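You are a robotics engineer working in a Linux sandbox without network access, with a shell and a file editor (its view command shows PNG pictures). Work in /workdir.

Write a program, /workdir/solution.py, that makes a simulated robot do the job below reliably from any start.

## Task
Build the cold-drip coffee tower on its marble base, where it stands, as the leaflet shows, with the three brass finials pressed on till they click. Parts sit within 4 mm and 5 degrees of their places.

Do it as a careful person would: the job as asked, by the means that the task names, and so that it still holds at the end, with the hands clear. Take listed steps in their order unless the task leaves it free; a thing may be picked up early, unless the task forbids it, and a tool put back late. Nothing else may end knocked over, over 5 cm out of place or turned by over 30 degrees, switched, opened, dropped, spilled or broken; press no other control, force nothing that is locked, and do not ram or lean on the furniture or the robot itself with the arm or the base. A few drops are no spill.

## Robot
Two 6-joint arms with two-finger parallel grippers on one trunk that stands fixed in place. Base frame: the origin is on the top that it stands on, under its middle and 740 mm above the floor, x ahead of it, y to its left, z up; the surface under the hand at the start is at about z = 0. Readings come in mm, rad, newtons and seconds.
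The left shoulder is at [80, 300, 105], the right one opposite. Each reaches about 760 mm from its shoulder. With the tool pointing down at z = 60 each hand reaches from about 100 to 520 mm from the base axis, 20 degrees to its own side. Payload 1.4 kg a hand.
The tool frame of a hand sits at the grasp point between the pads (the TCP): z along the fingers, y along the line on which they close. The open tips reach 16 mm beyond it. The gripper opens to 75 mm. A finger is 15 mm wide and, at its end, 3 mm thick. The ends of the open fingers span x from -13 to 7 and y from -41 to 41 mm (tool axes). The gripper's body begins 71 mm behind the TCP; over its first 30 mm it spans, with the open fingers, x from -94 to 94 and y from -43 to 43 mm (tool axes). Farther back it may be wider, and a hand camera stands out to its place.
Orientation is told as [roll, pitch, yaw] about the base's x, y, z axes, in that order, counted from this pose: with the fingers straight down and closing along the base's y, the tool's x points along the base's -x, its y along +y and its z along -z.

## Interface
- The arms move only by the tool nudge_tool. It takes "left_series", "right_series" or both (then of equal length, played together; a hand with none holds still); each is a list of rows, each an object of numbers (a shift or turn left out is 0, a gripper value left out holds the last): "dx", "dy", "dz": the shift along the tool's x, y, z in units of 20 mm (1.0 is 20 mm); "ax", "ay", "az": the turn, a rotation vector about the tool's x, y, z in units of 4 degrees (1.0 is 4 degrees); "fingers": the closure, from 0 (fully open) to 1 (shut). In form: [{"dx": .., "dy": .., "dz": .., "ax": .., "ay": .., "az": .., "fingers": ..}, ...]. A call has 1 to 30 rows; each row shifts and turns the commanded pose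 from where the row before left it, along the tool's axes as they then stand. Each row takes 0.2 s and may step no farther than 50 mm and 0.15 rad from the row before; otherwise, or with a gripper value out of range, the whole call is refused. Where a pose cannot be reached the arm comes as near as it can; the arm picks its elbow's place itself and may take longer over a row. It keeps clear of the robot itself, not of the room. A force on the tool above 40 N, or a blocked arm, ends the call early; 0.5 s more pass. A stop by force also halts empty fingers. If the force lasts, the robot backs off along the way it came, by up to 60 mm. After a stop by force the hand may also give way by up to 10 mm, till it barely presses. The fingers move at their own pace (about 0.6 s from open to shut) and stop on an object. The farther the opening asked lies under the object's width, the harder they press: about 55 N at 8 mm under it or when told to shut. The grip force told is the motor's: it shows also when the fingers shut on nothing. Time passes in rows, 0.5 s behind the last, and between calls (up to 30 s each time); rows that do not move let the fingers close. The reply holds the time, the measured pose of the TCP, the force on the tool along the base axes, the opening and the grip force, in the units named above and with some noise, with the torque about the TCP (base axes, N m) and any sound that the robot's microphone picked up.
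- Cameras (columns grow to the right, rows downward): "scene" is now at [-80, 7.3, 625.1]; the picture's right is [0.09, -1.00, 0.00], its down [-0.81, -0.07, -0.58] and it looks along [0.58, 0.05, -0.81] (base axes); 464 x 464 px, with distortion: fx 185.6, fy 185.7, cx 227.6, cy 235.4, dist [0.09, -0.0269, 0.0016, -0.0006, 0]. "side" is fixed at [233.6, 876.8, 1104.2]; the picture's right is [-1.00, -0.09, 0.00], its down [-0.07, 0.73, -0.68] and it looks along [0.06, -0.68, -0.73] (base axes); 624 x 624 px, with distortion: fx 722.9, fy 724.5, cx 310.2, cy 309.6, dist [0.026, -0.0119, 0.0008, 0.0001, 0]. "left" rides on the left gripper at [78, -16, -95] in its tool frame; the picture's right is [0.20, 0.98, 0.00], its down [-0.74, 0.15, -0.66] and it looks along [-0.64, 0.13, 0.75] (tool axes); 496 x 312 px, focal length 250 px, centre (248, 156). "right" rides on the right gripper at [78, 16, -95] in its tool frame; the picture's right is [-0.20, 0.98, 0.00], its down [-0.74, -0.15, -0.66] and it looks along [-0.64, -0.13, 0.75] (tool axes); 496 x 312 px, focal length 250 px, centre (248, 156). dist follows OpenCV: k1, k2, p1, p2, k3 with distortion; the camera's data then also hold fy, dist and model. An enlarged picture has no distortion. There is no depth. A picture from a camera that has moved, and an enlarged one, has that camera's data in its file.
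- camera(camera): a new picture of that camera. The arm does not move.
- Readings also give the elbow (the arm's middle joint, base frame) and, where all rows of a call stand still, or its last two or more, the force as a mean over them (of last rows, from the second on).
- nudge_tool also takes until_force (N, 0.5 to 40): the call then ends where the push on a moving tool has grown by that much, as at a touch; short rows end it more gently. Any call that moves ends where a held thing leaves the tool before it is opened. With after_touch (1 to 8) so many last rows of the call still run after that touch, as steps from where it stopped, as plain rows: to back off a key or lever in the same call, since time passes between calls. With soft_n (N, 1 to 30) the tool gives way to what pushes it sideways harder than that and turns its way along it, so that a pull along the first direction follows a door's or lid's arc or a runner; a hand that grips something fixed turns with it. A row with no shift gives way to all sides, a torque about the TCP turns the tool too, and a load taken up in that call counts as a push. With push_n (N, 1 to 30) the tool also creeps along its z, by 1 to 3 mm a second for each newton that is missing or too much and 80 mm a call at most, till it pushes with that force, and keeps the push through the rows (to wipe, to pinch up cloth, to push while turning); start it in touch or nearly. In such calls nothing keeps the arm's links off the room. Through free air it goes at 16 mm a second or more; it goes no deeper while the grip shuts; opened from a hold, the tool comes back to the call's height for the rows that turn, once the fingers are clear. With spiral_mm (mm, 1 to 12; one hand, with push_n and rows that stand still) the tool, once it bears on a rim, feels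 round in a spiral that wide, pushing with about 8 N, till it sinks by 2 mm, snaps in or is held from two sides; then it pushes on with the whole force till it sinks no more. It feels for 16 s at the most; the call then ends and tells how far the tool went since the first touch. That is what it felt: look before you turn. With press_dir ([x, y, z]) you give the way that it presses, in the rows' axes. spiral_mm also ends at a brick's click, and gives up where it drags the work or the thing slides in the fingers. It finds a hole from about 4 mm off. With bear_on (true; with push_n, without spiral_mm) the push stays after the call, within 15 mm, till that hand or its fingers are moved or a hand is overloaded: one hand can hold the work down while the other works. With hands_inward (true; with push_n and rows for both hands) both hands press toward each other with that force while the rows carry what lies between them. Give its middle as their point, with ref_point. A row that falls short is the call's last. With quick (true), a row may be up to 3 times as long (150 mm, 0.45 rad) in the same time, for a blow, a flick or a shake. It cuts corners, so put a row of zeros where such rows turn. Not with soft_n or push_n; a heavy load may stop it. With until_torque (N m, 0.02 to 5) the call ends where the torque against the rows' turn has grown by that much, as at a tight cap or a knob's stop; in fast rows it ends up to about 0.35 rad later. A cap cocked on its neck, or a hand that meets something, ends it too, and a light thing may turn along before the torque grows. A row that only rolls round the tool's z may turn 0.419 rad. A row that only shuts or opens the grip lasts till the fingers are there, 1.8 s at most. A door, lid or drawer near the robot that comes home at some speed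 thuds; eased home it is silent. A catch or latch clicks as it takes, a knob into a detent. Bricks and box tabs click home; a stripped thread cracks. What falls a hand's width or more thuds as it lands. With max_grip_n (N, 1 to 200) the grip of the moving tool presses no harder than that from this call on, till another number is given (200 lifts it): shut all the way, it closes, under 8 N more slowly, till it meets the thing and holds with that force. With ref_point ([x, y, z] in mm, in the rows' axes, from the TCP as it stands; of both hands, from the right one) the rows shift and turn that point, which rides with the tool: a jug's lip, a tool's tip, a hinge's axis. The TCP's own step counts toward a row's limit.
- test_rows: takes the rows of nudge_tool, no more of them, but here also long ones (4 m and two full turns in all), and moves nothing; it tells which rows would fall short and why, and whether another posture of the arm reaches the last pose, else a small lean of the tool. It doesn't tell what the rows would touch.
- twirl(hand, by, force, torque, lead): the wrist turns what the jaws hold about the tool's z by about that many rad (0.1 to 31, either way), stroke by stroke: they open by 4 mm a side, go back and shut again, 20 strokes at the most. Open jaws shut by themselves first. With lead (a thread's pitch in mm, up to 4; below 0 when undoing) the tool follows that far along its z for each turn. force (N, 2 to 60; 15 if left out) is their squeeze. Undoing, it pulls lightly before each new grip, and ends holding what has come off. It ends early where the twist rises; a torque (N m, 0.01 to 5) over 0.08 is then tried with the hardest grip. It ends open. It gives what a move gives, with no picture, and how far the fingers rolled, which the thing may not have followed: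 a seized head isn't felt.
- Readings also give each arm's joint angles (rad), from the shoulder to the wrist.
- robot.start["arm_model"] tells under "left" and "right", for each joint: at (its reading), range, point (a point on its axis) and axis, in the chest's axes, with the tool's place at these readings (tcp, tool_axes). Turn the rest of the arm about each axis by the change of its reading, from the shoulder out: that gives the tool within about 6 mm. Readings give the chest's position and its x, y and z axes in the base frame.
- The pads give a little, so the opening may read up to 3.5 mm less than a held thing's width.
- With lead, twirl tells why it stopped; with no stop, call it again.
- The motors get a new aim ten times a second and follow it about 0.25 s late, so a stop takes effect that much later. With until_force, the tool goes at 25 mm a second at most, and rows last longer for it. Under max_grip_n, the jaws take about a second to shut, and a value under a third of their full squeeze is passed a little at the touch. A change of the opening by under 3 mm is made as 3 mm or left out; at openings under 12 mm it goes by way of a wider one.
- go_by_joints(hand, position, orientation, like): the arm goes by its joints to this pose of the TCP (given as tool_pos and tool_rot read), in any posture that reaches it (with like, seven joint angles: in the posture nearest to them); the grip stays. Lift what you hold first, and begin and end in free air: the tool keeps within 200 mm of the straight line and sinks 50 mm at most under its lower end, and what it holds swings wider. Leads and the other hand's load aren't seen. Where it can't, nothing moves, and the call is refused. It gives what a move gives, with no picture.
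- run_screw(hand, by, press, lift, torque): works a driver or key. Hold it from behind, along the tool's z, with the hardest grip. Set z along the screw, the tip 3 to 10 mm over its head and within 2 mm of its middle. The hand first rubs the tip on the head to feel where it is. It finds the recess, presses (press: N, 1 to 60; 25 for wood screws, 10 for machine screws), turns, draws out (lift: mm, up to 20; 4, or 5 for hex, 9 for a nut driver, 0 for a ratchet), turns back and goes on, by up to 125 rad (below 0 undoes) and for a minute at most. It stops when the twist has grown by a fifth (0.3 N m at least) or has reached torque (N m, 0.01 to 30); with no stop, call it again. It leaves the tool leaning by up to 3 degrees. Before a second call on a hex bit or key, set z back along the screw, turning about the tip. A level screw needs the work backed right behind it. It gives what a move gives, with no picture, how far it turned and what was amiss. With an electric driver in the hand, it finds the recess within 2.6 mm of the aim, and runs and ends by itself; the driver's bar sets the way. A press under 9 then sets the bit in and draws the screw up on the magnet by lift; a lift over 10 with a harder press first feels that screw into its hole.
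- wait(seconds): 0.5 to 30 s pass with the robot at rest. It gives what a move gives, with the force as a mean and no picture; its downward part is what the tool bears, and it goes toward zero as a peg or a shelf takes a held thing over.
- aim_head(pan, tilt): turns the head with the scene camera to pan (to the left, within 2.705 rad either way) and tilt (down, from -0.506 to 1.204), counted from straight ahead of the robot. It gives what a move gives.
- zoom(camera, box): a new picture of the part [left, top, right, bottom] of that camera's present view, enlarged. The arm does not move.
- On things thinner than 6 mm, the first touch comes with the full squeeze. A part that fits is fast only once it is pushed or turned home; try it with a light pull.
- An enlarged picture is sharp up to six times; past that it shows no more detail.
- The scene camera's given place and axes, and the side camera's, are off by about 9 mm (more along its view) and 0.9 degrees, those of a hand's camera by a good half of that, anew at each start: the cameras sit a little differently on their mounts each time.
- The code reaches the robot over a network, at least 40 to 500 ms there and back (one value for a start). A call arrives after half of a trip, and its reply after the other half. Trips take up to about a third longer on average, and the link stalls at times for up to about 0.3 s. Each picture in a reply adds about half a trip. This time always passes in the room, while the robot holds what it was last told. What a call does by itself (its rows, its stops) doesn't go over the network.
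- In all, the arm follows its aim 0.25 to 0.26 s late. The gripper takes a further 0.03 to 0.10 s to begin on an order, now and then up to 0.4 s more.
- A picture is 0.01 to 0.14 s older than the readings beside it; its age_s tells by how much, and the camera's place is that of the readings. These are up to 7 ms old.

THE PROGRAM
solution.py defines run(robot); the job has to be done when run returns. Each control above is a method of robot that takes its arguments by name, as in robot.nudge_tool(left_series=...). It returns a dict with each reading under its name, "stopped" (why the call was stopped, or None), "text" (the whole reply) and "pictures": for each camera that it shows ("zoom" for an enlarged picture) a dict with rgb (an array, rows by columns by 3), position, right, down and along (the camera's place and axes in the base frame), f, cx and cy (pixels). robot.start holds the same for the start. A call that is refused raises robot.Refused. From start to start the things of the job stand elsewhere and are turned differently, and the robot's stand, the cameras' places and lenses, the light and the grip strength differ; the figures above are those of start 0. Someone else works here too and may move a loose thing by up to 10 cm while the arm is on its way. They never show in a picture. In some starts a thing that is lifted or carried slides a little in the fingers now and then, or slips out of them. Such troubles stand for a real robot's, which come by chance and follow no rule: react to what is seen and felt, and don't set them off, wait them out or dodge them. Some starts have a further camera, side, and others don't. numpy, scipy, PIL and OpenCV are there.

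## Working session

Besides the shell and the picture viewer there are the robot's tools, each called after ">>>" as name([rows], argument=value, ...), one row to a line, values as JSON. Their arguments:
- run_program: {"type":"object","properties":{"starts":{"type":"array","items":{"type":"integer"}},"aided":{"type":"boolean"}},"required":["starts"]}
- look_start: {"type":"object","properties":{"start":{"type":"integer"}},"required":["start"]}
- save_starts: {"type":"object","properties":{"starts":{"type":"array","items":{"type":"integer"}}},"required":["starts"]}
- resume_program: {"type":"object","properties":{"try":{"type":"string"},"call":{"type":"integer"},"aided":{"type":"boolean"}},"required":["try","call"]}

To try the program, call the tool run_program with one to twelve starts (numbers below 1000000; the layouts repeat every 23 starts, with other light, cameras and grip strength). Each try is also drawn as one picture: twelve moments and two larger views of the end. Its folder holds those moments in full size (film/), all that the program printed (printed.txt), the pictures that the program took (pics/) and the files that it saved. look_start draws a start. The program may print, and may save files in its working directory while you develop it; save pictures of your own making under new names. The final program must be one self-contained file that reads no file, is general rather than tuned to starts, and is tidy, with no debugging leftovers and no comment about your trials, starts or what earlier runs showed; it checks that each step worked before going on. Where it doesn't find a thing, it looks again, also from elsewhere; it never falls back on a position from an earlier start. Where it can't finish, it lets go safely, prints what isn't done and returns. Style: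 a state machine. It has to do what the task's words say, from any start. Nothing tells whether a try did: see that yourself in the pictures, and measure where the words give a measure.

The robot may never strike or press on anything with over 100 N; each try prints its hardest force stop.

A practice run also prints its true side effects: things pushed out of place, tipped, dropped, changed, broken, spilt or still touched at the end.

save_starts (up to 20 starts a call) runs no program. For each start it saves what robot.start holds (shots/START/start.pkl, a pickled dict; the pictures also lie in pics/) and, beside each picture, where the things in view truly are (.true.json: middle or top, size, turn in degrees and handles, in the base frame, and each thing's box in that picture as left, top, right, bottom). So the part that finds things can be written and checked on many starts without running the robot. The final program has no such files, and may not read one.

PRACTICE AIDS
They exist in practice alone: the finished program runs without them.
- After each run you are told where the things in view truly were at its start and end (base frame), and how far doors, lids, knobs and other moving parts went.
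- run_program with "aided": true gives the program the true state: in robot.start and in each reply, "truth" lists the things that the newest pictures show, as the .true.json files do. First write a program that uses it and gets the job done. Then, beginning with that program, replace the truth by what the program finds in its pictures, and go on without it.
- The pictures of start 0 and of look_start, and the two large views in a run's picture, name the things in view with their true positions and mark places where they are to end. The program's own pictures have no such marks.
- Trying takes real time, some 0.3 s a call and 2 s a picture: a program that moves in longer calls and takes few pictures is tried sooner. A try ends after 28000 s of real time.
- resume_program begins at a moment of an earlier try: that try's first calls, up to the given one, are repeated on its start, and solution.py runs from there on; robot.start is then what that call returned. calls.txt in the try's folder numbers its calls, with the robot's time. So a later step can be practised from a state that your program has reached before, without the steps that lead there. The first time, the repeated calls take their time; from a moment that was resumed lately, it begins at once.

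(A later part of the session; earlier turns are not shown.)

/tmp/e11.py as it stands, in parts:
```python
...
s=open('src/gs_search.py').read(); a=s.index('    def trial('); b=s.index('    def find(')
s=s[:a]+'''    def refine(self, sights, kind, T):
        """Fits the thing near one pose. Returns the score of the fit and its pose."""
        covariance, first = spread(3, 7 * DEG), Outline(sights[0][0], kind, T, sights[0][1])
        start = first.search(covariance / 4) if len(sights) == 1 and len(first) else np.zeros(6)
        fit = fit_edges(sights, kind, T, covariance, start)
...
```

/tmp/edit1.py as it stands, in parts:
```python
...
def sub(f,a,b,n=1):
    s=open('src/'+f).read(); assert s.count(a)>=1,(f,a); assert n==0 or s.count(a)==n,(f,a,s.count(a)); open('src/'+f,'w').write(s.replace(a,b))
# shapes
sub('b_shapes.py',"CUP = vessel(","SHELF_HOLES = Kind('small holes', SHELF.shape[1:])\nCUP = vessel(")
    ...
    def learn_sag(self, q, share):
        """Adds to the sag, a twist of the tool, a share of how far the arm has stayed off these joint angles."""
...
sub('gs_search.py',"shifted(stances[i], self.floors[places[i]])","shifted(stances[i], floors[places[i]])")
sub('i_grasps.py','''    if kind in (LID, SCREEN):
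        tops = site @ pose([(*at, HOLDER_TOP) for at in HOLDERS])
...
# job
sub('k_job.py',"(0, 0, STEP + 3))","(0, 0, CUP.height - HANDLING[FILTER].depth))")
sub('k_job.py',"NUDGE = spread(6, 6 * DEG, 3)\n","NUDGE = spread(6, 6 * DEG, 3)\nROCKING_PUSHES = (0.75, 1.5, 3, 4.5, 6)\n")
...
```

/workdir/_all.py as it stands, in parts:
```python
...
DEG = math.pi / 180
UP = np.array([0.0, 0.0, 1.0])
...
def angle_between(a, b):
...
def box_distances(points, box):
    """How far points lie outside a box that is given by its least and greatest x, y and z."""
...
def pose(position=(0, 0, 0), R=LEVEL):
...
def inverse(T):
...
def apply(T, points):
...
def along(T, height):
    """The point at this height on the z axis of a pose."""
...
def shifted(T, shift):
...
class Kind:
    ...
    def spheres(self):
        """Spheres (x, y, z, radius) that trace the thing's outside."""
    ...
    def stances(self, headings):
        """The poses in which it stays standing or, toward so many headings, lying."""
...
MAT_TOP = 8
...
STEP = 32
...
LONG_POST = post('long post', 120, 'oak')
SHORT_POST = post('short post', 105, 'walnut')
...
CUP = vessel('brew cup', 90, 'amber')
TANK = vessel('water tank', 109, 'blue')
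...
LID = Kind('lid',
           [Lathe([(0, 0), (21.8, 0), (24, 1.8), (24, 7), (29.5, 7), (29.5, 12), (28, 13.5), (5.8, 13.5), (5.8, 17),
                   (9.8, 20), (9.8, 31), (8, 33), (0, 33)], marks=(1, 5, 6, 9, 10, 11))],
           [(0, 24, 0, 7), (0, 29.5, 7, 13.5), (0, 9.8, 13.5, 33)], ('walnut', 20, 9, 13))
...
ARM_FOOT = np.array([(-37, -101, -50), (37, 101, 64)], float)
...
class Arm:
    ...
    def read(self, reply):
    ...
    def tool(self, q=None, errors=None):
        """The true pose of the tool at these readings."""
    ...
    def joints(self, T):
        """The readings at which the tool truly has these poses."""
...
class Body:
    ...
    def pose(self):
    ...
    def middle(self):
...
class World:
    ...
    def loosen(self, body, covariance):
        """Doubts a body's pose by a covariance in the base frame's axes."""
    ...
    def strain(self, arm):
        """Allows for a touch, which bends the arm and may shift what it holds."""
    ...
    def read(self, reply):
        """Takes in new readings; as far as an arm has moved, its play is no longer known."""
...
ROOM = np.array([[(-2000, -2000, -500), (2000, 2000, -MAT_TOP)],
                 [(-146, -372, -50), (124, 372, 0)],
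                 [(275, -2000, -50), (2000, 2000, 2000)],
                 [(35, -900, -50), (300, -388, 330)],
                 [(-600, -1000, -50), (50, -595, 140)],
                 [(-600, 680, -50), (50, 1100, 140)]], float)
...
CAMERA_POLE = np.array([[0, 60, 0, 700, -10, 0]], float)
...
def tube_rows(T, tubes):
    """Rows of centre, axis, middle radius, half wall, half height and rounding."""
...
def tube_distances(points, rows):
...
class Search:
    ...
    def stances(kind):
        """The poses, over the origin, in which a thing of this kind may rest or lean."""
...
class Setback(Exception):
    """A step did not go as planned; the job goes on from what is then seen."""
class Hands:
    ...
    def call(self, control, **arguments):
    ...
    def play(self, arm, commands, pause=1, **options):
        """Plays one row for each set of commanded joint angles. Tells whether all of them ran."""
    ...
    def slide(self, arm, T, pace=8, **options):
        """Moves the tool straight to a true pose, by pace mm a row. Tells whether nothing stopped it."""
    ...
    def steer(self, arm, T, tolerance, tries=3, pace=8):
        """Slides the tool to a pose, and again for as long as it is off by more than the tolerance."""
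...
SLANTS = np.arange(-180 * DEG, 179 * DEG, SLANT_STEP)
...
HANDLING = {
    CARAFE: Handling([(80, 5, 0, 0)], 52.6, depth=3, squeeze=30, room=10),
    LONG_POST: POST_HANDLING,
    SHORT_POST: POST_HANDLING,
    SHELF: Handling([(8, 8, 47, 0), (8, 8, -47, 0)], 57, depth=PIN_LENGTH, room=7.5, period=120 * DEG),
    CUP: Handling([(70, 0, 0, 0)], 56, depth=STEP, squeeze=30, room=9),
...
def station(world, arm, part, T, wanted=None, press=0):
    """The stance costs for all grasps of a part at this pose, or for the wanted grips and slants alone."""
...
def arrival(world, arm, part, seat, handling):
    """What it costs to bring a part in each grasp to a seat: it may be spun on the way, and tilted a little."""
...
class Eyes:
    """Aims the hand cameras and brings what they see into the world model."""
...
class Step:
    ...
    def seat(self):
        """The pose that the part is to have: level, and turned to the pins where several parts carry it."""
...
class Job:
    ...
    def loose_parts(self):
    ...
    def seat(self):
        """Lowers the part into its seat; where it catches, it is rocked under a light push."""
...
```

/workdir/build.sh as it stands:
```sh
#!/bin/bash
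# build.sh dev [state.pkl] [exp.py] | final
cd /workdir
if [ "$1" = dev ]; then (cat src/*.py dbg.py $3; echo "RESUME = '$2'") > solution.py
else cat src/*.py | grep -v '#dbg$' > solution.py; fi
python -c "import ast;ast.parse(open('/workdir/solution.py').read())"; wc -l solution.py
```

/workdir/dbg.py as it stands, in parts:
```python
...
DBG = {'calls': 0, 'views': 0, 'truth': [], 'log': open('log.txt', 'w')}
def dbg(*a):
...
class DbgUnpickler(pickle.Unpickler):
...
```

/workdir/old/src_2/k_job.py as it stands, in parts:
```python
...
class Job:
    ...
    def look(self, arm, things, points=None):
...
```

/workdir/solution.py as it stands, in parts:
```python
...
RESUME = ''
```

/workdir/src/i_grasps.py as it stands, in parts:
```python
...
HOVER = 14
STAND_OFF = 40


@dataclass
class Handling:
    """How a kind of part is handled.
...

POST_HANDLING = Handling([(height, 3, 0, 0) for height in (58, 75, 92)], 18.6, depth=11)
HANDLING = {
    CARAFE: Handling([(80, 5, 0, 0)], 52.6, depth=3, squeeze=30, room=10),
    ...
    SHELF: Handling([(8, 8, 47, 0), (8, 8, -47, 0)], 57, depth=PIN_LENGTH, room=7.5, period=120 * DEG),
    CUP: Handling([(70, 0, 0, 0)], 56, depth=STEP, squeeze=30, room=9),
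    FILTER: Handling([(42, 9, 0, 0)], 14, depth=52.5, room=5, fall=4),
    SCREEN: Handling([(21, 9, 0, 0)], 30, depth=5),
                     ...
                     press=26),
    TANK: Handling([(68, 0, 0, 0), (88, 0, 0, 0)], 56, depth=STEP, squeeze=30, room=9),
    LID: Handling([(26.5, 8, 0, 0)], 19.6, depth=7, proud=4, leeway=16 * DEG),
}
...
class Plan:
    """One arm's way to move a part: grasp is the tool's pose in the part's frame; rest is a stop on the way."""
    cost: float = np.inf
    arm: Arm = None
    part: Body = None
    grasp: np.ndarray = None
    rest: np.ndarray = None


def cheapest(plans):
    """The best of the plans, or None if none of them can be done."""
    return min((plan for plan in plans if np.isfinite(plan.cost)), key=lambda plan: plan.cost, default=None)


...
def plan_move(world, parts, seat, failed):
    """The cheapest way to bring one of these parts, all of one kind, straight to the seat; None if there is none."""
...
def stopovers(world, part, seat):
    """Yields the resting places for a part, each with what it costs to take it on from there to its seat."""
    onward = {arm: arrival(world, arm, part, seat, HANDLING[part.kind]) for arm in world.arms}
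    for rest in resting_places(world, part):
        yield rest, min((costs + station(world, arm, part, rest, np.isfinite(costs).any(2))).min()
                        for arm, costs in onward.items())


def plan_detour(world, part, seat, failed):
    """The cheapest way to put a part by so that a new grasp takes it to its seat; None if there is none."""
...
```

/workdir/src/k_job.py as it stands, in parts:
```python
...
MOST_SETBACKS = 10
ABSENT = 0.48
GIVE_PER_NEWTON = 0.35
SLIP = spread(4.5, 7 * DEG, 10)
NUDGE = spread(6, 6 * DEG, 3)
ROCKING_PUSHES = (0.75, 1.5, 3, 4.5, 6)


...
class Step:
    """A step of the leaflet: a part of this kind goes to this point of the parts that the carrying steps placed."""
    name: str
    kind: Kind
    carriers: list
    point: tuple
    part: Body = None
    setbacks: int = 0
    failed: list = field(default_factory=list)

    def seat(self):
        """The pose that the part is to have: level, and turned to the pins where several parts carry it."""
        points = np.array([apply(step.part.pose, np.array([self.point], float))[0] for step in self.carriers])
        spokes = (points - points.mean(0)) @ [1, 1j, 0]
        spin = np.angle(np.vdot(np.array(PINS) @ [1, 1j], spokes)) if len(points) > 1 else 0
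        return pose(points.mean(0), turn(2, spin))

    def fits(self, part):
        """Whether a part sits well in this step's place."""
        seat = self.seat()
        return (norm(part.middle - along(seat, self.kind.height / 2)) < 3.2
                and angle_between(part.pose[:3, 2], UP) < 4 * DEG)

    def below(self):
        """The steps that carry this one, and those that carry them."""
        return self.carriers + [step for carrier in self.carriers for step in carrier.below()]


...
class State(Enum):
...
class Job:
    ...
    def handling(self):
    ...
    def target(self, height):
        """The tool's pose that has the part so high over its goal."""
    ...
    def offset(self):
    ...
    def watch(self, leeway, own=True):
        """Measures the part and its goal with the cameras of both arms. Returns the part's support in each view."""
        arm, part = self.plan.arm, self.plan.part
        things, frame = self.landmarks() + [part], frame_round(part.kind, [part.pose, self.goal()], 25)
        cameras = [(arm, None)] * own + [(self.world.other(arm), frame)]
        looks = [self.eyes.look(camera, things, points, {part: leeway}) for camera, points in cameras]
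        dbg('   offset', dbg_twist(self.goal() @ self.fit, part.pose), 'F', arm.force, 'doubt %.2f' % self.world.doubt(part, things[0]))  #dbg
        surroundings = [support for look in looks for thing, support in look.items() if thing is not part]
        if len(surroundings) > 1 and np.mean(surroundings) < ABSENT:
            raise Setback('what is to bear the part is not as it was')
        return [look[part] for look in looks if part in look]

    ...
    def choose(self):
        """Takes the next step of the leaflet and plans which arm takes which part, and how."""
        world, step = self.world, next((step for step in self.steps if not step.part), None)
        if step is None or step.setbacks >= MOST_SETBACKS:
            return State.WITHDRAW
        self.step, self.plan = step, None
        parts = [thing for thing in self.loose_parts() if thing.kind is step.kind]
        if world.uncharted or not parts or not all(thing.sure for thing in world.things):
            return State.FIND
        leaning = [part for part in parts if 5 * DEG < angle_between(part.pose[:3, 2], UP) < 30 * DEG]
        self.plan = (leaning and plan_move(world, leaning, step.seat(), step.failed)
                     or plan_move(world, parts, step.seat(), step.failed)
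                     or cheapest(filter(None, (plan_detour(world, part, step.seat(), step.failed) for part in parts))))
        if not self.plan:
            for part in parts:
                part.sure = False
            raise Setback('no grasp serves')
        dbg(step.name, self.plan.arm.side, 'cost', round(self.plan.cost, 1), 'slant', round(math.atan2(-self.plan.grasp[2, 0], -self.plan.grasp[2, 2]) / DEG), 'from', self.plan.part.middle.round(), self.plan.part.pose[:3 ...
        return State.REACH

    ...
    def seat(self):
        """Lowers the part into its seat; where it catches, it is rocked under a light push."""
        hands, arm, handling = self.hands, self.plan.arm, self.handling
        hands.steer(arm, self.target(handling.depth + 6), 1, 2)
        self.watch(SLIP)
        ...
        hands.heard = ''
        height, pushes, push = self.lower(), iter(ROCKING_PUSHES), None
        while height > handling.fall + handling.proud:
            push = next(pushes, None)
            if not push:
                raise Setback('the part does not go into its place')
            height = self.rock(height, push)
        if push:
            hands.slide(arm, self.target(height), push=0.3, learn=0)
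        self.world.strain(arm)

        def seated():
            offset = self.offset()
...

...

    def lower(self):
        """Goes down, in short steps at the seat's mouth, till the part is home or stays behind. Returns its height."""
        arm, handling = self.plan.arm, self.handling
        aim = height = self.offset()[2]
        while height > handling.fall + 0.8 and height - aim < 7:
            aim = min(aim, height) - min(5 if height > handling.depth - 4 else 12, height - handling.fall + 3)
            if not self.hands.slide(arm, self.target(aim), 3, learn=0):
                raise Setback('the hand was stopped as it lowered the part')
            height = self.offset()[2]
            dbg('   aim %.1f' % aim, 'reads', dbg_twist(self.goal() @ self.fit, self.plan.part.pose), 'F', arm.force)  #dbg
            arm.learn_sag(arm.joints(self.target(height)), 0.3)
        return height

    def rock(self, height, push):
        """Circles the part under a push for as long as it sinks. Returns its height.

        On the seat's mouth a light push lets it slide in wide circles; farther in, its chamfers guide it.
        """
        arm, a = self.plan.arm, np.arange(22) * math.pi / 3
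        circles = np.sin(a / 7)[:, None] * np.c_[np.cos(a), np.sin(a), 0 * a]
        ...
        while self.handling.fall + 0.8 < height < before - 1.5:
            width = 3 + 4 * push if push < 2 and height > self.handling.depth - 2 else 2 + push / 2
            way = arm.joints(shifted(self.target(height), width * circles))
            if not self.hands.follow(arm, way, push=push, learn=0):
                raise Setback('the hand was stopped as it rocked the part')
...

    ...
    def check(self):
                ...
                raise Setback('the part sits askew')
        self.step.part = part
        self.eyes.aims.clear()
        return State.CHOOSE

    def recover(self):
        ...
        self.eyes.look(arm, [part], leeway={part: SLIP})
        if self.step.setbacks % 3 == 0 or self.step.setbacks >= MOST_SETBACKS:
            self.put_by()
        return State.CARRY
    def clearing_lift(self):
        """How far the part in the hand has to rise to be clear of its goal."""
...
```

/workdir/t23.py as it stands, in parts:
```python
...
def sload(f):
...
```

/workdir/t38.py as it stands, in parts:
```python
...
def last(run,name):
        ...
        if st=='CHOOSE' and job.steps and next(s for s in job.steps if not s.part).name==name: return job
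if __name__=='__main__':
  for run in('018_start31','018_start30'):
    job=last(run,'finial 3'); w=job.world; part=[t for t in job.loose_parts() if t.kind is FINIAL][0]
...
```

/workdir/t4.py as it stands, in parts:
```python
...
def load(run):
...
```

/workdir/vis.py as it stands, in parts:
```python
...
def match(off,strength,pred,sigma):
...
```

```bash
cd /workdir && cat > t62.py <<'E'
exec(open('t38.py').read().split("if __name__=='__main__':\n  for run")[0])
def samples(job,part,n,seed=0):
    w=job.world; rng=np.random.default_rng(seed); kind=part.kind; st=kind.stances(24); out=[]
    lying=np.abs(st[:,2,2])<0.9; pr=np.where(lying,3/max(lying.sum(),1),1.0/(~lying).sum()); pr/=pr.sum()
    rows=np.vstack([tube_rows(t.pose,t.kind.tubes) for t in w.things if t is not part]+[tube_rows(pose(),CAMERA_POLE*[1,0.7,1,1,1,1])])
    sp=kind.spheres(); a,b=part.middle*[1,1,0],w.base.pose[:3,3]*[1,1,0]
    while len(out)<n:
        p=a+(b-a)*rng.random()**2+np.r_[rng.normal(size=2)*[90,70]+[-30,0],0]
        loc=apply(inverse(w.mat.pose),p[None])[0]; on=-146<loc[0]<124 and abs(loc[1])<372
        T=shifted(st[rng.choice(len(st),p=pr)],p+on*MAT_TOP*UP); P=apply(T,sp[:,:3])
        g=(tube_distances(P,rows).min(1)-sp[:,3]).min()
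        L=apply(inverse(w.mat.pose),P)
        if g<-0.5 or min((box_distances(L,bx)-sp[:,3]).min() for bx in ROOM[2:])<0 or p[0]<60: continue
        if min((box_distances(apply(inverse(ar.foot),P),ARM_FOOT)-sp[:,3]).min() for ar in w.arms)<0: continue
        out.append((T,g))
    return out
def feasible(w,part,T):
    return np.array([station(w,arm,part,T).min((1,2)) for arm in w.arms]).min(0)
EXTRA={CUP:[(70,0,0,0),(44,0,0,0),(82,0,0,0),(70,9,0,0),(42,9,0,0),(84,9,0,0)],
 TANK:[(68,0,0,0),(88,0,0,0),(44,0,0,0),(68,9,0,0),(42,9,0,0),(102,9,0,0)],
 LONG_POST:[(58,3,0,0),(75,3,0,0),(92,3,0,0),(25,8,0,0),(58,10,0,0),(112,8,0,0)],
 SHORT_POST:[(58,3,0,0),(75,3,0,0),(92,3,0,0),(25,8,0,0),(58,10,0,0),(98,8,0,0)]}
if __name__=='__main__':
  for name in sys.argv[2:]:
    job=last(sys.argv[1],name); w=job.world; step=next(s for s in job.steps if not s.part); part=[t for t in job.loose_parts() if t.kind is step.kind][0]
    if part.kind in EXTRA: HANDLING[part.kind]=replace(HANDLING[part.kind],grips=EXTRA[part.kind])
    S=samples(job,part,120); t0=time.process_time(); F=np.array([feasible(w,part,T) for T,g in S]); ok=np.isfinite(F)
    print(name,'cumulative',np.maximum.accumulate(ok,1).mean(0),'single',ok.mean(0),'cpu',round(time.process_time()-t0))
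    print('   left:',' '.join('(%.0f,%.0f az%.0f g%.0f)'%(*along(T,part.kind.height/2)[:2],T[2,2]*10,g) for (T,g),o in zip(S,ok) if not o.any())[:520])
E
(python t62.py 025_start69 'carafe' 'long post 3' 'lower shelf' 'brew cup' 'filter disc' > /tmp/a.txt 2>&1 &  python t62.py 025_start69 'drip screen' 'short post 2' 'finial 2' 'water tank' lid > /tmp/b.txt 2>&1; wait); cat /tmp/a.txt /tmp/b.txt
```

```text
carafe cumulative [0.79] single [0.79] cpu 20
   left: (590,183 az-10 g81) (519,162 az-10 g28) (444,252 az-10 g4) (602,-31 az-2 g41) (595,260 az-2 g31) (472,181 az-2 g-0) (641,256 az-10 g72) (451,231 az0 g3) (512,224 az-10 g20) (479,186 az0 g2) (531,132 az-10 g15) (468,230 az0 g7) (466,170 az-10 g5) (619,279 az-10 g45) (480,173 az-10 g18) (525,165 az-10 g34) (473,228 az0 g5) (583,223 az-10 g44) (475,220 az-10 g14) (599,158 az-10 g78) (663,112 az-10 g118) (534,154 az-10 g30) (652,1 az-10 g104) (371,143 az-10 g3) (505,202 az-10 g38)
long post 3 cumulative [0.46 0.46 0.5  0.88 0.93 0.97] single [0.46 0.43 0.45 0.86 0.91 0.77] cpu 161
   left: (467,249 az0 g3) (590,-32 az0 g19) (541,-0 az0 g21) (284,223 az0 g11)
lower shelf cumulative [0.93 0.94] single [0.93 0.94] cpu 49
   left: (627,-70 az10 g20) (589,98 az10 g1) (591,-6 az10 g6) (239,-160 az10 g5) (238,-166 az10 g4) (618,5 az10 g28) (596,36 az10 g2)
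brew cup cumulative [0.95 0.95 0.97 0.99 0.99 0.99] single [0.95 0.93 0.82 0.99 0.97 0.85] cpu 117
   left: (602,-23 az0 g56)
filter disc cumulative [0.57] single [0.57] cpu 15
   left: (455,205 az-10 g53) (586,368 az-4 g38) (433,434 az-4 g53) (442,464 az-10 g87) (264,342 az-10 g35) (403,446 az-10 g57) (566,76 az-4 g17) (341,80 az-10 g6) (518,157 az-4 g32) (579,325 az-10 g19) (488,128 az-10 g2) (461,206 az-10 g56) (410,154 az-10 g15) (445,254 az-10 g36) (414,257 az-10 g18) (509,295 az-10 g4) (339,126 az-4 g25) (571,77 az-4 g25) (321,194 az-10 g65) (388,436 az-4 g46) (479,290 az-4 g1) (476,181 az-4 g34) (483,195 az-10 g52) (504,360 az-4 g8) (424,442 az-4 g59) (437,340 az-10 g11) (358,152 az-4 g21) 
drip screen cumulative [0.52] single [0.52] cpu 17
   left: (593,-85 az10 g28) (441,-136 az-10 g9) (451,-149 az-10 g11) (567,-18 az-10 g35) (587,-233 az-10 g0) (418,-332 az-10 g17) (423,-390 az-10 g72) (517,-228 az-10 g49) (430,-345 az-10 g34) (596,-186 az-10 g0) (482,-61 az-10 g2) (482,-263 az-10 g22) (513,-230 az-10 g45) (479,-267 az-10 g20) (500,-186 az-10 g20) (448,-285 az-10 g-0) (655,-278 az-10 g4) (489,-176 az-10 g14) (516,-292 az-10 g63) (602,-71 az-10 g42) (452,-115 az-10 g-0) (593,-156 az-10 g17) (469,-301 az-10 g27) (584,-284 az-10 g22) (597,-184 az-10 g0) (469,-
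short post 2 cumulative [0.42 0.42 0.44 0.69 0.74 0.81] single [0.42 0.39 0.39 0.67 0.66 0.63] cpu 157
   left: (531,48 az0 g2) (460,-73 az0 g5) (278,-115 az0 g11) (342,-76 az0 g8) (431,-108 az0 g7) (594,-56 az0 g9) (495,-58 az0 g12) (516,-64 az0 g11) (553,-84 az0 g13) (462,-71 az0 g3) (567,-139 az0 g26) (435,-100 az0 g12) (595,-71 az0 g51) (472,-139 az0 g9) (430,-92 az0 g11) (434,-101 az0 g13) (287,-30 az0 g50) (555,-79 az0 g12) (598,56 az0 g38) (559,-130 az0 g5) (649,-102 az0 g36) (452,-107 az0 g9) (469,-87 az0 g4)
finial 2 cumulative [0.85 0.95 0.96] single [0.85 0.95 0.57] cpu 83
   left: (368,123 az0 g4) (580,-39 az0 g59) (482,-39 az1 g2) (395,142 az1 g4) (340,13 az0 g5)
water tank cumulative [0.85 0.88 0.91 0.95 0.95 0.97] single [0.85 0.84 0.84 0.94 0.91 0.78] cpu 131
   left: (567,8 az0 g0) (572,-95 az0 g5) (530,-35 az0 g2) (576,-31 az0 g30)
lid cumulative [0.18] single [0.18] cpu 15
   left: (438,-110 az-7 g30) (538,-172 az-10 g11) (531,-166 az-7 g15) (651,-204 az-7 g113) (676,-40 az-7 g122) (547,-80 az-7 g4) (565,-89 az-10 g2) (511,-43 az-10 g8) (492,-174 az-7 g11) (561,-45 az-7 g33) (585,-8 az-7 g49) (394,-101 az-7 g42) (565,-59 az-7 g28) (451,-220 az-7 g5) (378,-107 az-7 g41) (451,-213 az-7 g6) (676,-208 az-7 g136) (460,-89 az-7 g11) (596,-306 az-7 g162) (586,-206 az-7 g65) (422,-58 az-7 g10) (507,-284 az-10 g74) (624,-70 az-7 g64) (613,-176 az-10 g65) (552,-280 az-7 g116) (390,-102 az-7 g40) (617,-
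```

```bash
cd /workdir && python - <<'E'
exec(open('/tmp/edit1.py').read().split('# shapes')[0])
sub('i_grasps.py','''POST_HANDLING = Handling([(height, 3, 0, 0) for height in (58, 75, 92)], 18.6, depth=11)
''','''def grips_along(heights, pad):
    return [(height, pad, 0, 0) for height in heights]


POST_HANDLING = Handling(grips_along((58, 75, 92), 3) + grips_along((60, 90, 28), 10), 18.6, depth=11)
''')
sub('i_grasps.py','''    CUP: Handling([(70, 0, 0, 0)], 56, depth=STEP, squeeze=30, room=9),
''','''    CUP: Handling(grips_along((70,), 0) + grips_along((70, 42), 9), 56, depth=STEP, squeeze=30, room=9),
''')
sub('i_grasps.py','''    TANK: Handling([(68, 0, 0, 0), (88, 0, 0, 0)], 56, depth=STEP, squeeze=30, room=9),
''','''    TANK: Handling(grips_along((68, 88), 0) + grips_along((68, 100, 42), 9), 56, depth=STEP, squeeze=30, room=9),
''')
E
python t61.py; cat > t63.py <<'E'
exec(open('t62.py').read().split("EXTRA=")[0]); exec(open('t61.py').read().split("if __name__=='__main__':\n  for f")[0])
for name in sys.argv[3:]:
    job=last(sys.argv[1],name); w=job.world; step=next(s for s in job.steps if not s.part); part=[t for t in job.loose_parts() if t.kind is step.kind][0]
    res=[]; t0=time.process_time()
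    for T,g in samples(job,part,int(sys.argv[2]),1):
        if abs(T[2,2])>0.9: continue
        part.local=T; p=plan_move(w,[part],step.seat(),[]); d=None if p else plan_detour(w,part,step.seat(),[])
        res.append('%.1f'%p.cost if p else 'D%.1f'%d.cost if d else 'NONE(%.0f,%.0f g%.0f)'%(*part.middle[:2],g))
    print(name,' '.join(res),'cpu',round(time.process_time()-t0),flush=True)
E
(timeout 560 python t63.py 025_start69 16 'long post 3' 'brew cup' > /tmp/a.txt 2>&1 &  timeout 560 python t63.py 025_start69 16 'short post 2' 'water tank' > /tmp/b.txt 2>&1; wait); cat /tmp/a.txt /tmp/b.txt
```

```text
025_start75/state_776 right cost 3.5 grip z 69 slant 85 rest None | right cost 2.6 grip z 68 slant 105 rest (array([ 208., -253.,   28.]), array([0., 1., 0.])) cpu 1.1 51.4
025_start98/state_764 right cost 3.6 grip z 69 slant 85 rest None | right cost 2.6 grip z 68 slant 105 rest (array([ 210., -251.,   28.]), array([0., 1., 0.])) cpu 1.1 52.8
025_start72/state_284 left cost 1.6 grip z 72 slant 80 rest None | left cost 2.1 grip z 70 slant 90 rest (array([159., 226.,  28.]), array([0.71, 0.71, 0.  ])) cpu 1.0 52.9
Still running in the background as job /tmp/bash_jobs.1000/71dc072223ef (pid 10444).
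```

```bash
cd /workdir && cat /tmp/a.txt /tmp/b.txt; cat > t64.py <<'E'
exec(open('t61.py').read().split("if __name__=='__main__':\n  for f")[0])
job,_=sload('runs/025_start75/state_776.pkl'); w=job.world; step=next(s for s in job.steps if not s.part); part=[t for t in job.loose_parts() if t.kind is step.kind][0]
arm=w.arms[1]; on=arrival(w,arm,part,step.seat(),HANDLING[TANK]); st=station(w,arm,part,part.pose)
k=slice(46,60); print(np.round(SLANTS[k]/DEG)); print(on.min(2)[:,k]); print(st.min(2)[:,k])
E
python t64.py
```

```text
long post 3 4.1 4.8 D5.1 D4.7 3.1 5.7 2.7 5.9 3.2 4.1 5.1 cpu 90
brew cup 4.3 0.8 1.1 0.8 1.1 2.1 1.3 1.0 2.7 2.1 5.2 1.0 cpu 13
short post 2 NONE(432,-117 g16) 1.9 2.0 D8.6 2.2 D5.9 NONE(525,-63 g12) NONE(286,-31 g46) D6.3 D5.3 D5.7 cpu 387
water tank 4.8 2.1 1.2 2.3 1.3 3.6 D2.1 1.4 D2.3 3.7 cpu 97
[ 50.  55.  60.  65.  70.  75.  80.  85.  90.  95. 100. 105. 110. 115.]
[[ inf 2.26 0.61 0.47 0.38 0.43 0.58 0.86 1.49  inf  inf  inf  inf  inf]
 [ inf  inf 0.84 0.39 0.33 0.39 0.51 0.74 1.33  inf  inf  inf  inf  inf]
 [ inf 2.43 0.44 0.33 0.28 0.31 0.38 0.52 0.9  1.4  2.18  inf  inf  inf]
 [ inf  inf  inf 0.39 0.27 0.27 0.31 0.42 0.64 1.16 2.46  inf  inf  inf]
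 [3.95 1.91 1.64 1.61 2.03 2.25 2.56 2.55  inf  inf  inf  inf  inf  inf]]
[[ inf  inf  inf  inf  inf  inf  inf  inf 3.27 2.63 1.6  1.36 1.97  inf]
 [ inf  inf  inf  inf  inf  inf  inf  inf  inf  inf  inf 2.9  2.49 3.07]
 [ inf  inf  inf  inf  inf  inf  inf 2.2  1.97 1.44 1.18 1.24 2.08  inf]
 [ inf  inf  inf  inf  inf  inf  inf  inf 1.91 1.95 2.1  2.29 2.19 1.68]
 [ inf  inf  inf  inf 3.18 2.61 1.32 1.07 0.98 1.01 1.19 2.81  inf  inf]]
```

```bash
cd /workdir && python - <<'E'
exec(open('/tmp/edit1.py').read().split('# shapes')[0])
sub('k_job.py','''ROCKING_PUSHES = (0.75, 1.5, 3, 4.5, 6)
''','''AWKWARD = 4.5
# Pushes and radii with which a part that catches is rocked: a firm push draws it into a mouth that it has found,
# and under a light one it slides over the rim till it finds that mouth.
ROCKING = ((2.5, 3), (0.75, 6), (1.5, 9), (3, 3.5), (4.5, 4), (6, 5))
''')
sub('k_job.py','''        height, pushes, push = self.lower(), iter(ROCKING_PUSHES), None
        while height > handling.fall + handling.proud:
            push = next(pushes, None)
            if not push:
                raise Setback('the part does not go into its place')
            height = self.rock(height, push)
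        if push:
            hands.slide(arm, self.target(height), push=0.3, learn=0)
''','''        height = self.lower()
        if height > handling.fall + handling.proud:
            for push, radius in ROCKING:
                height = self.rock(height, push, radius)
                if height <= handling.fall + handling.proud:
                    break
            else:
                raise Setback('the part does not go into its place')
            hands.slide(arm, self.target(height), push=0.3, learn=0)
''')
sub('k_job.py','''        while height > handling.fall + 0.8 and height - aim < 7:
''','''        while height > handling.fall + 0.8 and height - aim < (STALL if height > handling.depth - 4 else 7):
''')
sub('k_job.py','''AWKWARD = 4.5
''','''AWKWARD = 4.5
STALL = 3.5
''')
sub('k_job.py','''    def rock(self, height, push):
        """Circles the part under a push for as long as it sinks. Returns its height.

        On the seat's mouth a light push lets it slide in wide circles; farther in, its chamfers guide it.
        """
''','''    def rock(self, height, push, radius):
        """Circles the part under a push for as long as it sinks, narrowly once it is in. Returns its height."""
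''')
sub('k_job.py','''            width = 3 + 4 * push if push < 2 and height > self.handling.depth - 2 else 2 + push / 2
            way = arm.joints(shifted(self.target(height), width * circles))
''','''            radius = radius if height > self.handling.depth - 2 else 2 + push / 2
            way = arm.joints(shifted(self.target(height), radius * circles))
''')
# reopening of carriers
sub('k_job.py','''    """A step of the leaflet: a part of this kind goes to this point of the parts that the carrying steps placed."""
''','''    """A step of the leaflet: a part of this kind goes to this point of the parts that the carrying steps placed.

    plan is the one that has placed the part, and misses counts the last pictures that did not show it there.
    """
''')
sub('k_job.py','''    part: Body = None
    setbacks: int = 0
''','''    part: Body = None
    plan: Plan = None
    misses: int = 0
    setbacks: int = 0
''')
sub('k_job.py','''        surroundings = [support for look in looks for thing, support in look.items() if thing is not part]
        if len(surroundings) > 1 and np.mean(surroundings) < ABSENT:
''','''        for step in self.step.carriers:
            for support in (look[step.part] for look in looks if step.part in look):
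                step.misses = step.misses + 1 if support < GONE else 0
        surroundings = [support for look in looks for thing, support in look.items() if thing is not part]
        if self.plan.rest is None and self.step.lapsed() or len(surroundings) > 1 and np.mean(surroundings) < ABSENT:
''')
sub('k_job.py','''ABSENT = 0.48
''','''ABSENT = 0.48
GONE = 0.25
''')
sub('k_job.py','''    def below(self):
''','''    def lapsed(self):
        """A carrying step whose part seems to have left its place since, or None."""
        return next((step for step in self.carriers if step.plan and step.misses > 1), None)

    def below(self):
''')
sub('k_job.py','''        self.step, self.plan = step, None
        parts =''','''        if lapsed := step.lapsed():
            self.step, self.plan, lapsed.part, lapsed.misses = lapsed, lapsed.plan, None, 0
            return State.CHECK
        self.step, self.plan = step, None
        parts =''')
sub('k_job.py','''        self.step.part = part
        self.eyes.aims.clear()
''','''        self.step.part, self.step.plan = part, self.plan
        self.eyes.aims.clear()
''')
sub('k_job.py','''        leaning = [part for part in parts if 5 * DEG < angle_between(part.pose[:3, 2], UP) < 30 * DEG]
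        self.plan = (leaning and plan_move(world, leaning, step.seat(), step.failed)
                     or plan_move(world, parts, step.seat(), step.failed)
                     or cheapest(filter(None, (plan_detour(world, part, step.seat(), step.failed) for part in parts))))
''','''        leaning = [part for part in parts if 5 * DEG < angle_between(part.pose[:3, 2], UP) < 30 * DEG]
        self.plan = (leaning and plan_move(world, leaning, step.seat(), step.failed)
                     or plan_move(world, parts, step.seat(), step.failed))
        if not self.plan or self.plan.cost > AWKWARD:
            self.plan = cheapest([self.plan] + [plan_detour(world, part, step.seat(), step.failed) for part in parts])
''')
sub('i_grasps.py','''    """The best of the plans, or None if none of them can be done."""
    return min((plan for plan in plans if np.isfinite(plan.cost)), key=lambda plan: plan.cost, default=None)
''','''    """The best of the plans, or None if none of them can be done."""
    return min((plan for plan in plans if plan and np.isfinite(plan.cost)), key=lambda plan: plan.cost, default=None)
''')
sub('i_grasps.py','''        yield rest, min((costs + station(world, arm, part, rest, np.isfinite(costs).any(2))).min()
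                        for arm, costs in onward.items())
''','''        yield rest, REGRASP_COST + min((costs + station(world, arm, part, rest, np.isfinite(costs).any(2))).min()
                                       for arm, costs in onward.items())
''')
sub('i_grasps.py','''STAND_OFF = 40
''','''STAND_OFF = 40
REGRASP_COST = 1.5
''')
sub('k_job.py','''        if self.step.setbacks % 3 == 0 or self.step.setbacks >= MOST_SETBACKS:
''','''        if self.step.setbacks % 3 == 0 or self.step.setbacks >= MOST_SETBACKS or self.step.lapsed():
''')
E
cat > t65.py <<'E'
import glob,re
# how often does a direct carrier show below 0.25 twice running, in watch pictures?
CAR={'lower shelf':'long','brew cup':'shelf','filter disc':'brew','drip screen':'brew','short post':'long','upper shelf':'short','finial':'short','water tank':'shelf','lid':'water'}
for f in sorted(glob.glob('runs/02[015]_*/log.txt')):
    name=None; seq=[]
    for l in list(open(f))+['end left cost']:
        m=re.match(r'([a-z ]+?)( \d)? (left|right) cost',l)
        if m:
            if sum(s<0.3 for s in seq)>=1: print(f[5:16],name,seq[:14])
            name=m.group(1); seq=[]
        if l.startswith('['): st=l.split(']')[0][1:]
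        if name in CAR and re.match(r'   v\d+ ',l) and st in('CARRY','SEAT','CHECK'):
            v=[float(x) for x in re.findall(CAR[name]+r':([\d.]+)',l)]
            if v: seq.append(min(v))
E
python t65.py
```

```text
020_start63 short post [0.24, 0.3, 0.89]
021_start52 lid [0.27, 0.27, 0.29, 0.21, 0.17, 0.38, 0.15, 0.37, 0.14, 0.25, 0.15, 0.19]
021_start52 lid [0.14, 0.12, 0.36, 0.12, 0.14, 0.23, 0.32, 0.24, 0.41, 0.41, 0.13, 0.36]
025_start75 lid [0.1, 0.13, 0.11, 0.19, 0.27, 0.21]
025_start75 lid [0.09, 0.11, 0.09, 0.09, 0.2, 0.26, 0.05]
025_start75 lid [0.05, 0.13, 0.26, 0.04, 0.32, 0.05, 0.19, 0.26, 0.45, 0.26, 0.47, 0.18, 0.04, 0.27]
```

```bash
cd /workdir && sed -i 's/if sum(s<0.3 for s in seq)>=1/if any(a<0.48 and b<0.48 for a,b in zip(seq,seq[1:]))/' t65.py && python t65.py; cat > exp2.py <<'E'
def run(robot):
    global STALL, ROCKING
    with open(RESUME, 'rb') as f: job, state = DbgUnpickler(f).load()
    job.hands.robot = job.robot = robot; DBG['calls'] = int(RESUME.split('_')[-1][:-4])
    arm, part, hands = job.plan.arm, job.plan.part, job.hands
    job.confirm = lambda *a: []
    tail = ((0.75, 6), (1.5, 9), (3, 3.5))
    variants = {'B': (3.5, ((2.5, 3),) + tail), 'C': (7, ((2.5, 3),) + tail), 'D': (3.5, ((1.5, 2),) + tail)}
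    try:
        for i in range(21):
            name = 'BCD'[i % 3]; STALL, ROCKING = variants[name]
            dbg('VARIANT', name); dbg('[SEAT] call=%s' % name)
            try: job.seat()
            except Setback as s: dbg('SETBACK', s)
            dbg('[X]')
            arm.sag = job.laden_sag; job.world.strain(arm); job.world.loosen(part, SLIP / 4)
            hands.slide(arm, shifted(arm.tool(), job.clearing_lift() * UP), 5, learn=0)
            hands.steer(arm, job.target(25), 1, 2)
    except Exception:
        print(traceback.format_exc()[-600:])
E
python - <<'E'
exec(open('/tmp/edit1.py').read().split('# shapes')[0])
import os; os.chdir('/workdir')
sub('k_job.py','GONE = 0.25\n','')
sub('k_job.py','support < GONE','support < ABSENT')
E
./build.sh dev /workdir/runs/025_start73/state_278.pkl exp2.py
```

```text
020_start63 short post [0.24, 0.3, 0.89]
021_start52 lid [0.27, 0.27, 0.29, 0.21, 0.17, 0.38, 0.15, 0.37, 0.14, 0.25, 0.15, 0.19]
021_start52 lid [0.14, 0.12, 0.36, 0.12, 0.14, 0.23, 0.32, 0.24, 0.41, 0.41, 0.13, 0.36]
025_start75 lid [0.1, 0.13, 0.11, 0.19, 0.27, 0.21]
025_start75 lid [0.09, 0.11, 0.09, 0.09, 0.2, 0.26, 0.05]
025_start75 lid [0.05, 0.13, 0.26, 0.04, 0.32, 0.05, 0.19, 0.26, 0.45, 0.26, 0.47, 0.18, 0.04, 0.27]
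2440 solution.py
```

>>> resume_program(try="runs/025_start73", call=278)

```text
start 73: the program ran to its end; ended at 1146 s after 310 calls; force stops 0; side effects: tower long2 is still touched; picture: runs/026_start73/film.png
truly, at the start (base frame, mm): long post middle [258.0, 242.0, 79.0], turned -90.0 degrees; short post middle [258.0, -42.0, 71.0], turned -90.0 degrees; long post middle [324.0, 234.0, 79.0], turned -89.0 degrees; short post middle [312.0, -42.0, 71.0], turned -90.0 degrees; long post middle [366.0, 242.0, 79.0], turned -90.0 degrees; short post middle [366.0, -42.0, 71.0], turned -90.0 degrees; round shelf middle [310.0, 372.0, 25.0], turned -90.0 degrees; round shelf middle [310.0, -172.0, 25.0], turned -90.0 degrees; carafe middle [458.0, 260.0, 54.0], turned -90.0 degrees; brew cup middle [458.0, 355.0, 59.0], turned -90.0 degrees; water tank middle [458.0, -60.0, 68.0], turned -90.0 degrees; filter disc middle [480.0, 457.0, 32.0], turned -29.0 degrees; drip screen middle [458.0, -238.0, 19.0], turned -90.0 degrees; tank lid middle [480.0, -143.0, 25.0], turned 24.0 degrees; brass finial middle [206.0, 270.0, 11.0], turned 10.0 degrees; brass finial middle [183.0, 115.0, 11.0], turned -55.0 degrees
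truly, at the end (base frame, mm): long post middle [349.0, 47.0, 99.0], turned -163.0 degrees; short post middle [258.0, -42.0, 71.0], turned -90.0 degrees; long post middle [439.0, 104.0, 99.0], turned -102.0 degrees; short post middle [312.0, -42.0, 71.0], turned -90.0 degrees; long post middle [347.0, 154.0, 122.0], turned -127.0 degrees; short post middle [366.0, -42.0, 71.0], turned -90.0 degrees; round shelf middle [310.0, 372.0, 25.0], turned -90.0 degrees; round shelf middle [310.0, -172.0, 25.0], turned -90.0 degrees; carafe middle [378.0, 100.0, 74.0], turned -91.0 degrees; brew cup middle [458.0, 355.0, 59.0], turned -90.0 degrees; water tank middle [458.0, -60.0, 68.0], turned -90.0 degrees; filter disc middle [480.0, 457.0, 32.0], turned -29.0 degrees; drip screen middle [458.0, -238.0, 19.0], turned -90.0 degrees; tank lid middle [480.0, -143.0, 25.0], turned 24.0 degrees; brass finial middle [206.0, 272.0, 11.0], turned 73.0 degrees; brass finial middle [183.0, 115.0, 11.0], turned -55.0 degrees
```

```bash
cd /workdir; cat > t66.py <<'E'
exec(open('t60.py').read().split("if __name__")[0])
import re
txt=open(sys.argv[1]+'/log.txt').read()
for blk in sorted(txt.split('VARIANT ')[1:],key=lambda b:b[0]):
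    rows=re.findall(r'   (aim|push) (\S+) reads \[(.*?)\] \[.*?\] F \[(.*?)\]',blk.split('[X]')[0])
    print(blk[0],'FAIL' if 'SETBACK' in blk else 'ok  ',' '.join('%s(%s)'%('' if r[0]=='aim' else 'p'+r[1],','.join(r[2].split())) for r in rows[:7]))
E
python t66.py runs/026_start73
```

```text
B ok   (0.3,-0.4,9.8) (1.,0.,9.4) p2.5(-1.1,2.,4.5) p2.5(-1.4,1.9,0.6) p2.5(-1.7,1.9,-1.)
B ok   (0.3,0.6,9.9) (-0.3,0.1,4.4) (0.,0.2,-0.9)
B ok   (-0.6,0.8,9.4) (-0.2,0.1,4.) (-0.5,-0.6,-0.8)
B ok   (0.8,0.1,10.1) (0.9,-0.8,9.4) p2.5(-1.4,1.2,4.9) p2.5(-1.7,1.6,1.3) p2.5(-1.9,1.8,-1.1)
B ok   (-0.4,0.,9.1) (0.8,-1.3,8.9) p2.5(-1.2,1.,4.2) p2.5(-2.2,1.3,0.1) p2.5(-2.,1.1,-1.4)
B ok   (1.5,-0.2,10.4) (4.7,-1.8,10.2) p2.5(-2.9,2.2,5.8) p2.5(-3.,2.2,1.6) p2.5(-3.6,1.7,-0.9)
B ok   (1.3,-0.2,10.6) (5.4,-2.,10.5) p2.5(-3.3,2.,6.1) p2.5(-3.7,1.4,1.9) p2.5(-3.5,2.1,-0.8)
C ok   (0.5,0.7,9.9) (-0.6,0.4,3.5) (0.1,0.2,-0.5)
C ok   (-0.2,-0.3,10.7) (-0.1,0.4,5.4) (0.8,0.4,-0.6)
C ok   (-0.2,0.4,8.8) (0.1,0.2,3.6) (0.3,0.4,-1.)
C ok   (0.2,0.,10.1) (1.3,-0.3,9.7) (2.4,-1.,9.3) p2.5(0.1,0.8,6.4) p2.5(-1.,1.1,2.8) p2.5(-1.9,1.1,-0.3)
C FAIL (1.3,1.1,10.3) (5.2,-1.1,10.2) (7.,-2.4,10.1) p2.5(-3.6,2.2,6.1) p2.5(-3.8,2.3,2.3) p2.5(-4.,2.4,-1.)
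C ok   (0.9,0.3,10.8) (4.1,-1.6,10.1) (7.1,-2.,10.2) p2.5(-3.6,2.,7.3) p2.5(-3.7,2.2,4.8) p2.5(-3.8,2.5,2.) p2.5(-4.1,2.,-0.9)
C FAIL (1.3,-0.1,9.9) (4.8,-1.9,10.) (6.5,-2.5,10.2) p2.5(-3.4,2.3,6.2) p2.5(-4.,2.6,2.6) p2.5(-4.4,2.3,-1.2)
D ok   (-0.2,0.4,9.5) (0.7,0.3,8.3) p1.5(-1.1,0.4,5.) p1.5(-0.8,1.3,2.7) p1.5(-1.,1.4,0.4) p1.5(-1.,0.8,-0.8)
D ok   (0.2,0.9,8.4) (-0.2,0.6,2.8) (0.3,0.4,-0.4)
D ok   (1.,0.1,11.) (1.,0.3,9.1) p1.5(-0.9,1.1,7.1) p0.75(-0.7,1.,6.6) p1.5(-1.,1.1,5.1) p3(-1.9,1.6,1.9) p3(-2.3,1.7,-1.1)
D ok   (0.8,-0.9,11.4) (2.8,-0.4,10.3) p1.5(-2.8,1.3,7.) p1.5(-2.8,1.3,4.2) p1.5(-2.6,1.8,1.3) p1.5(-2.8,1.5,-0.7)
D ok   (0.9,-0.7,10.1) (4.3,-2.7,10.) p1.5(-3.,1.7,6.6) p1.5(-3.,1.6,2.6) p1.5(-2.9,1.7,-0.9)
D ok   (0.9,-1.,10.1) (3.8,-1.7,10.1) p1.5(-3.1,1.6,6.4) p1.5(-3.3,1.5,3.) p1.5(-3.2,1.5,0.1)
D ok   (0.8,-0.9,10.1) (4.7,-2.3,10.3) p1.5(-3.4,1.4,6.9) p1.5(-3.5,1.7,3.6) p1.5(-3.8,1.7,0.6) p1.5(-3.3,1.4,-0.7)
```

```bash
cd /workdir && python - <<'E'
exec(open('/tmp/edit1.py').read().split('# shapes')[0])
sub('k_job.py','STALL = 3.5\n','')
sub('k_job.py','''        aim = height = self.offset()[2]
        while height > handling.fall + 0.8 and height - aim < (STALL if height > handling.depth - 4 else 7):
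            aim = min(aim, height) - min(5 if height > handling.depth - 4 else 12, height - handling.fall + 3)
''','''        aim = height = self.offset()[2]
        while height > handling.fall + 0.8:
            stride, most_lag = (5, 3.5) if height > handling.depth - 4 else (12, 7)
            aim = min(aim, height) - min(stride, height - handling.fall + 3)
''')
sub('k_job.py','''            arm.learn_sag(arm.joints(self.target(height)), 0.3)
''','''            arm.learn_sag(arm.joints(self.target(height)), 0.3)
            if height - aim > most_lag:
                break
''')
E
cat t34.py; cat fake.py | head -60
```

```text
src=open('fake.py').read(); exec(src[:src.rindex("if __name__")])
LOG=[]
def dbg(*a):
    if len(a)>2 and (str(a[2])=='cost' and (a[3]>3.2 or a[-1] is not False) or a[0]=='SETBACK'): print('  ',*a[:9],'' if a[0]=='SETBACK' or a[-1] is False else 'DETOUR',flush=True)
lib.dbg=dbg
route0=lib.route
def route(clearance,start,goal):
    r=route0(clearance,start,goal)
    if r is None: print('   NOWAY',start,goal,clearance(np.array([start,goal])),'line',clearance(line(start,goal))[::4].round())
    return r
lib.route=route
def inspect(self,thing):
    thing.sure=True
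    if thing.kind is FINIAL and thing.middle[2]<10: thing.local=shifted(FINIAL.resting(np.array(83*DEG),np.array(2.5)),thing.middle*[1,1,0])
Eyes.inspect=inspect
for run in sys.argv[1:]:
    fs=sorted(glob.glob('runs/%s/state_*.pkl'%run),key=lambda f:int(f.split('_')[-1][:-4]))
    f=next(f for f in fs if sload(f)[0].steps); print(run,f); play(f,lambda s:0)
# kinematic smoke test of the state machine: vision stubbed, a perfect arm
exec(open('t23.py').read().split("if __name__")[0])
class Fake:
    class Refused(Exception): pass
    def __init__(s,job,floor=None):
        s.job=job; s.T={a.side:a.nominal(a.command) for a in job.world.arms}; s.gap={a.side:a.opening for a in job.world.arms}; s.t=job.world.readings['time']; s.n=0; s.floor=floor
    def reply(s):
        s.n+=1; s.t+=0.8; r={'time':s.t,'stopped':None,'heard':'snap'}
        for a in s.job.world.arms:
            k=a.side; T=s.T[k].copy()
            if s.floor and a.held and s.job.plan:
                h=((a.tool(unchain(inverse(a.foot)@T))@a.held.local)-s.job.goal())[:3,3]
                if norm(h[:2])<30 and h[2]<s.floor(s): T[2,3]+=s.floor(s)-h[2]
            r[k+'_tool_pos']=T[:3,3]; r[k+'_tool_rot']=Rotation.from_matrix(T[:3,:3]@DOWNWARD).as_euler('xyz'); r[k+'_finger_gap']=s.gap[k]; r[k+'_ft_force']=[0,0,0]
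        return r
    def wait(s,seconds): s.t+=seconds; return s.reply()
    def nudge_tool(s,**kw):
        for k in ('left','right'):
            rows=kw.get(k+'_series',[]); assert len(rows)<=30
            for r in rows:
                d=np.array([r.get(x,0) for x in ('dx','dy','dz')])*20; a=np.array([r.get(x,0) for x in ('ax','ay','az')])*4*DEG
                assert norm(d)<=50 and norm(a)<=.15
                s.T[k]=s.T[k]@pose(d,rotation(a)); s.t+=.2
                if 'fingers' in r: s.gap[k]=75*(1-r['fingers']) if r['fingers']<1 else HANDLING[s.job.plan.part.kind].width-1
        return s.reply()
def dbg_call(*a): pass
def dbg_twist(A, B):
    d = between(A, B); return '%s %s' % (d[:3].round(1), (d[3:] / DEG).round(1))
def dbg_state(job,state): dbg('[%s]'%state.name,round(job.robot.t))
def look(self,arm,things,points=None,leeway=None): self.hands.call('wait',seconds=.5); return {t:0.8 for t in things}
def inspect(self,thing): thing.sure=True
Eyes.look=look; Eyes.inspect=inspect
import lib; lib.dbg_state,lib.dbg_call,lib.dbg_twist=dbg_state,dbg_call,dbg_twist
def play(f,floor=None,edit=None):
    job,st=sload(f); job.robot=job.hands.robot=Fake(job,floor)
    if edit: edit(job)
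    job.run(State[st]); print('calls',job.robot.n,'time',round(job.robot.t),'cpu',round(time.process_time())); return job
if __name__=='__main__':
    play('runs/017_start5/state_128.pkl',lambda s:0)
    VERBOSE[0]=False
    play('runs/017_start5/state_829.pkl',lambda s:9)
```

```bash
cd /workdir && cat > t67.py <<'E'
src=open('t34.py').read(); exec(src[:src.index("for run in sys.argv")])
gone={'n':0}
def look(self,arm,things,points=None,leeway=None):
    self.hands.call('wait',seconds=.5)
    out={t:0.8 for t in things}
    for t in things:
        if t.kind is TANK and t.middle[2]>250 and gone['n']<5 and any(a.held and a.held.kind is LID for a in self.world.arms): out[t]=0.1; gone['n']+=1
    return out
Eyes.look=look
def dbg_state(job,state): print('[%s %s]'%(state.name,job.step.name),end=' ')
lib.dbg_state=dbg_state
play('runs/025_start75/state_776.pkl',lambda s:0)
E
(python t67.py > /tmp/a.txt 2>&1 & timeout 560 python t34.py 025_start75 025_start73 > /tmp/b.txt 2>&1; wait); cat /tmp/a.txt /tmp/b.txt | cut -c1-900
```

```text
[CHOOSE finial 3]    water tank right cost 3.5 slant 85 from [ 471. -273.   34.] [-0.29 -0.96  0.01] 
[REACH water tank] [GRASP water tank] [CARRY water tank] [SEAT water tank] [RELEASE water tank] [CHECK water tank] [CHOOSE water tank] [REACH lid] [GRASP lid] [CARRY lid] lid: what is to bear the part is not as it was
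   SETBACK lid what is to bear the part is not as it was 
[RECOVER lid] [CARRY lid] [SEAT lid] [RELEASE lid] [CHECK lid] [CHOOSE lid] [CHECK water tank] [CHOOSE water tank] [REACH lid] [GRASP lid] [CARRY lid] [SEAT lid] [RELEASE lid] [CHECK lid] [CHOOSE lid] [WITHDRAW lid] The tower is built.
calls 116 time 1607 cpu 14
025_start75 runs/025_start75/state_110.pkl
   water tank right cost 4.2 slant 95 from [ 473. -274.   34.] [-0.26 -0.97 -0.03] 
The tower is built.
calls 632 time 1488 cpu 91
025_start73 runs/025_start73/state_111.pkl
   finial 3 left cost 4.9 slant -85 from [209. 275.  12.] [-0.94 -0.28  0.21] DETOUR
   lid left cost 3.6 slant 45 from [ 486. -139.   22.] [-0.03  0.01  1.  ] 
The tower is built.
calls 664 time 1561 cpu 266
```

```bash
cd /workdir && sed -i 's/^AWKWARD = 4.5/AWKWARD = 4/' src/k_job.py && ./build.sh dev && cp -r src old/src_9
```

```text
2422 solution.py
```

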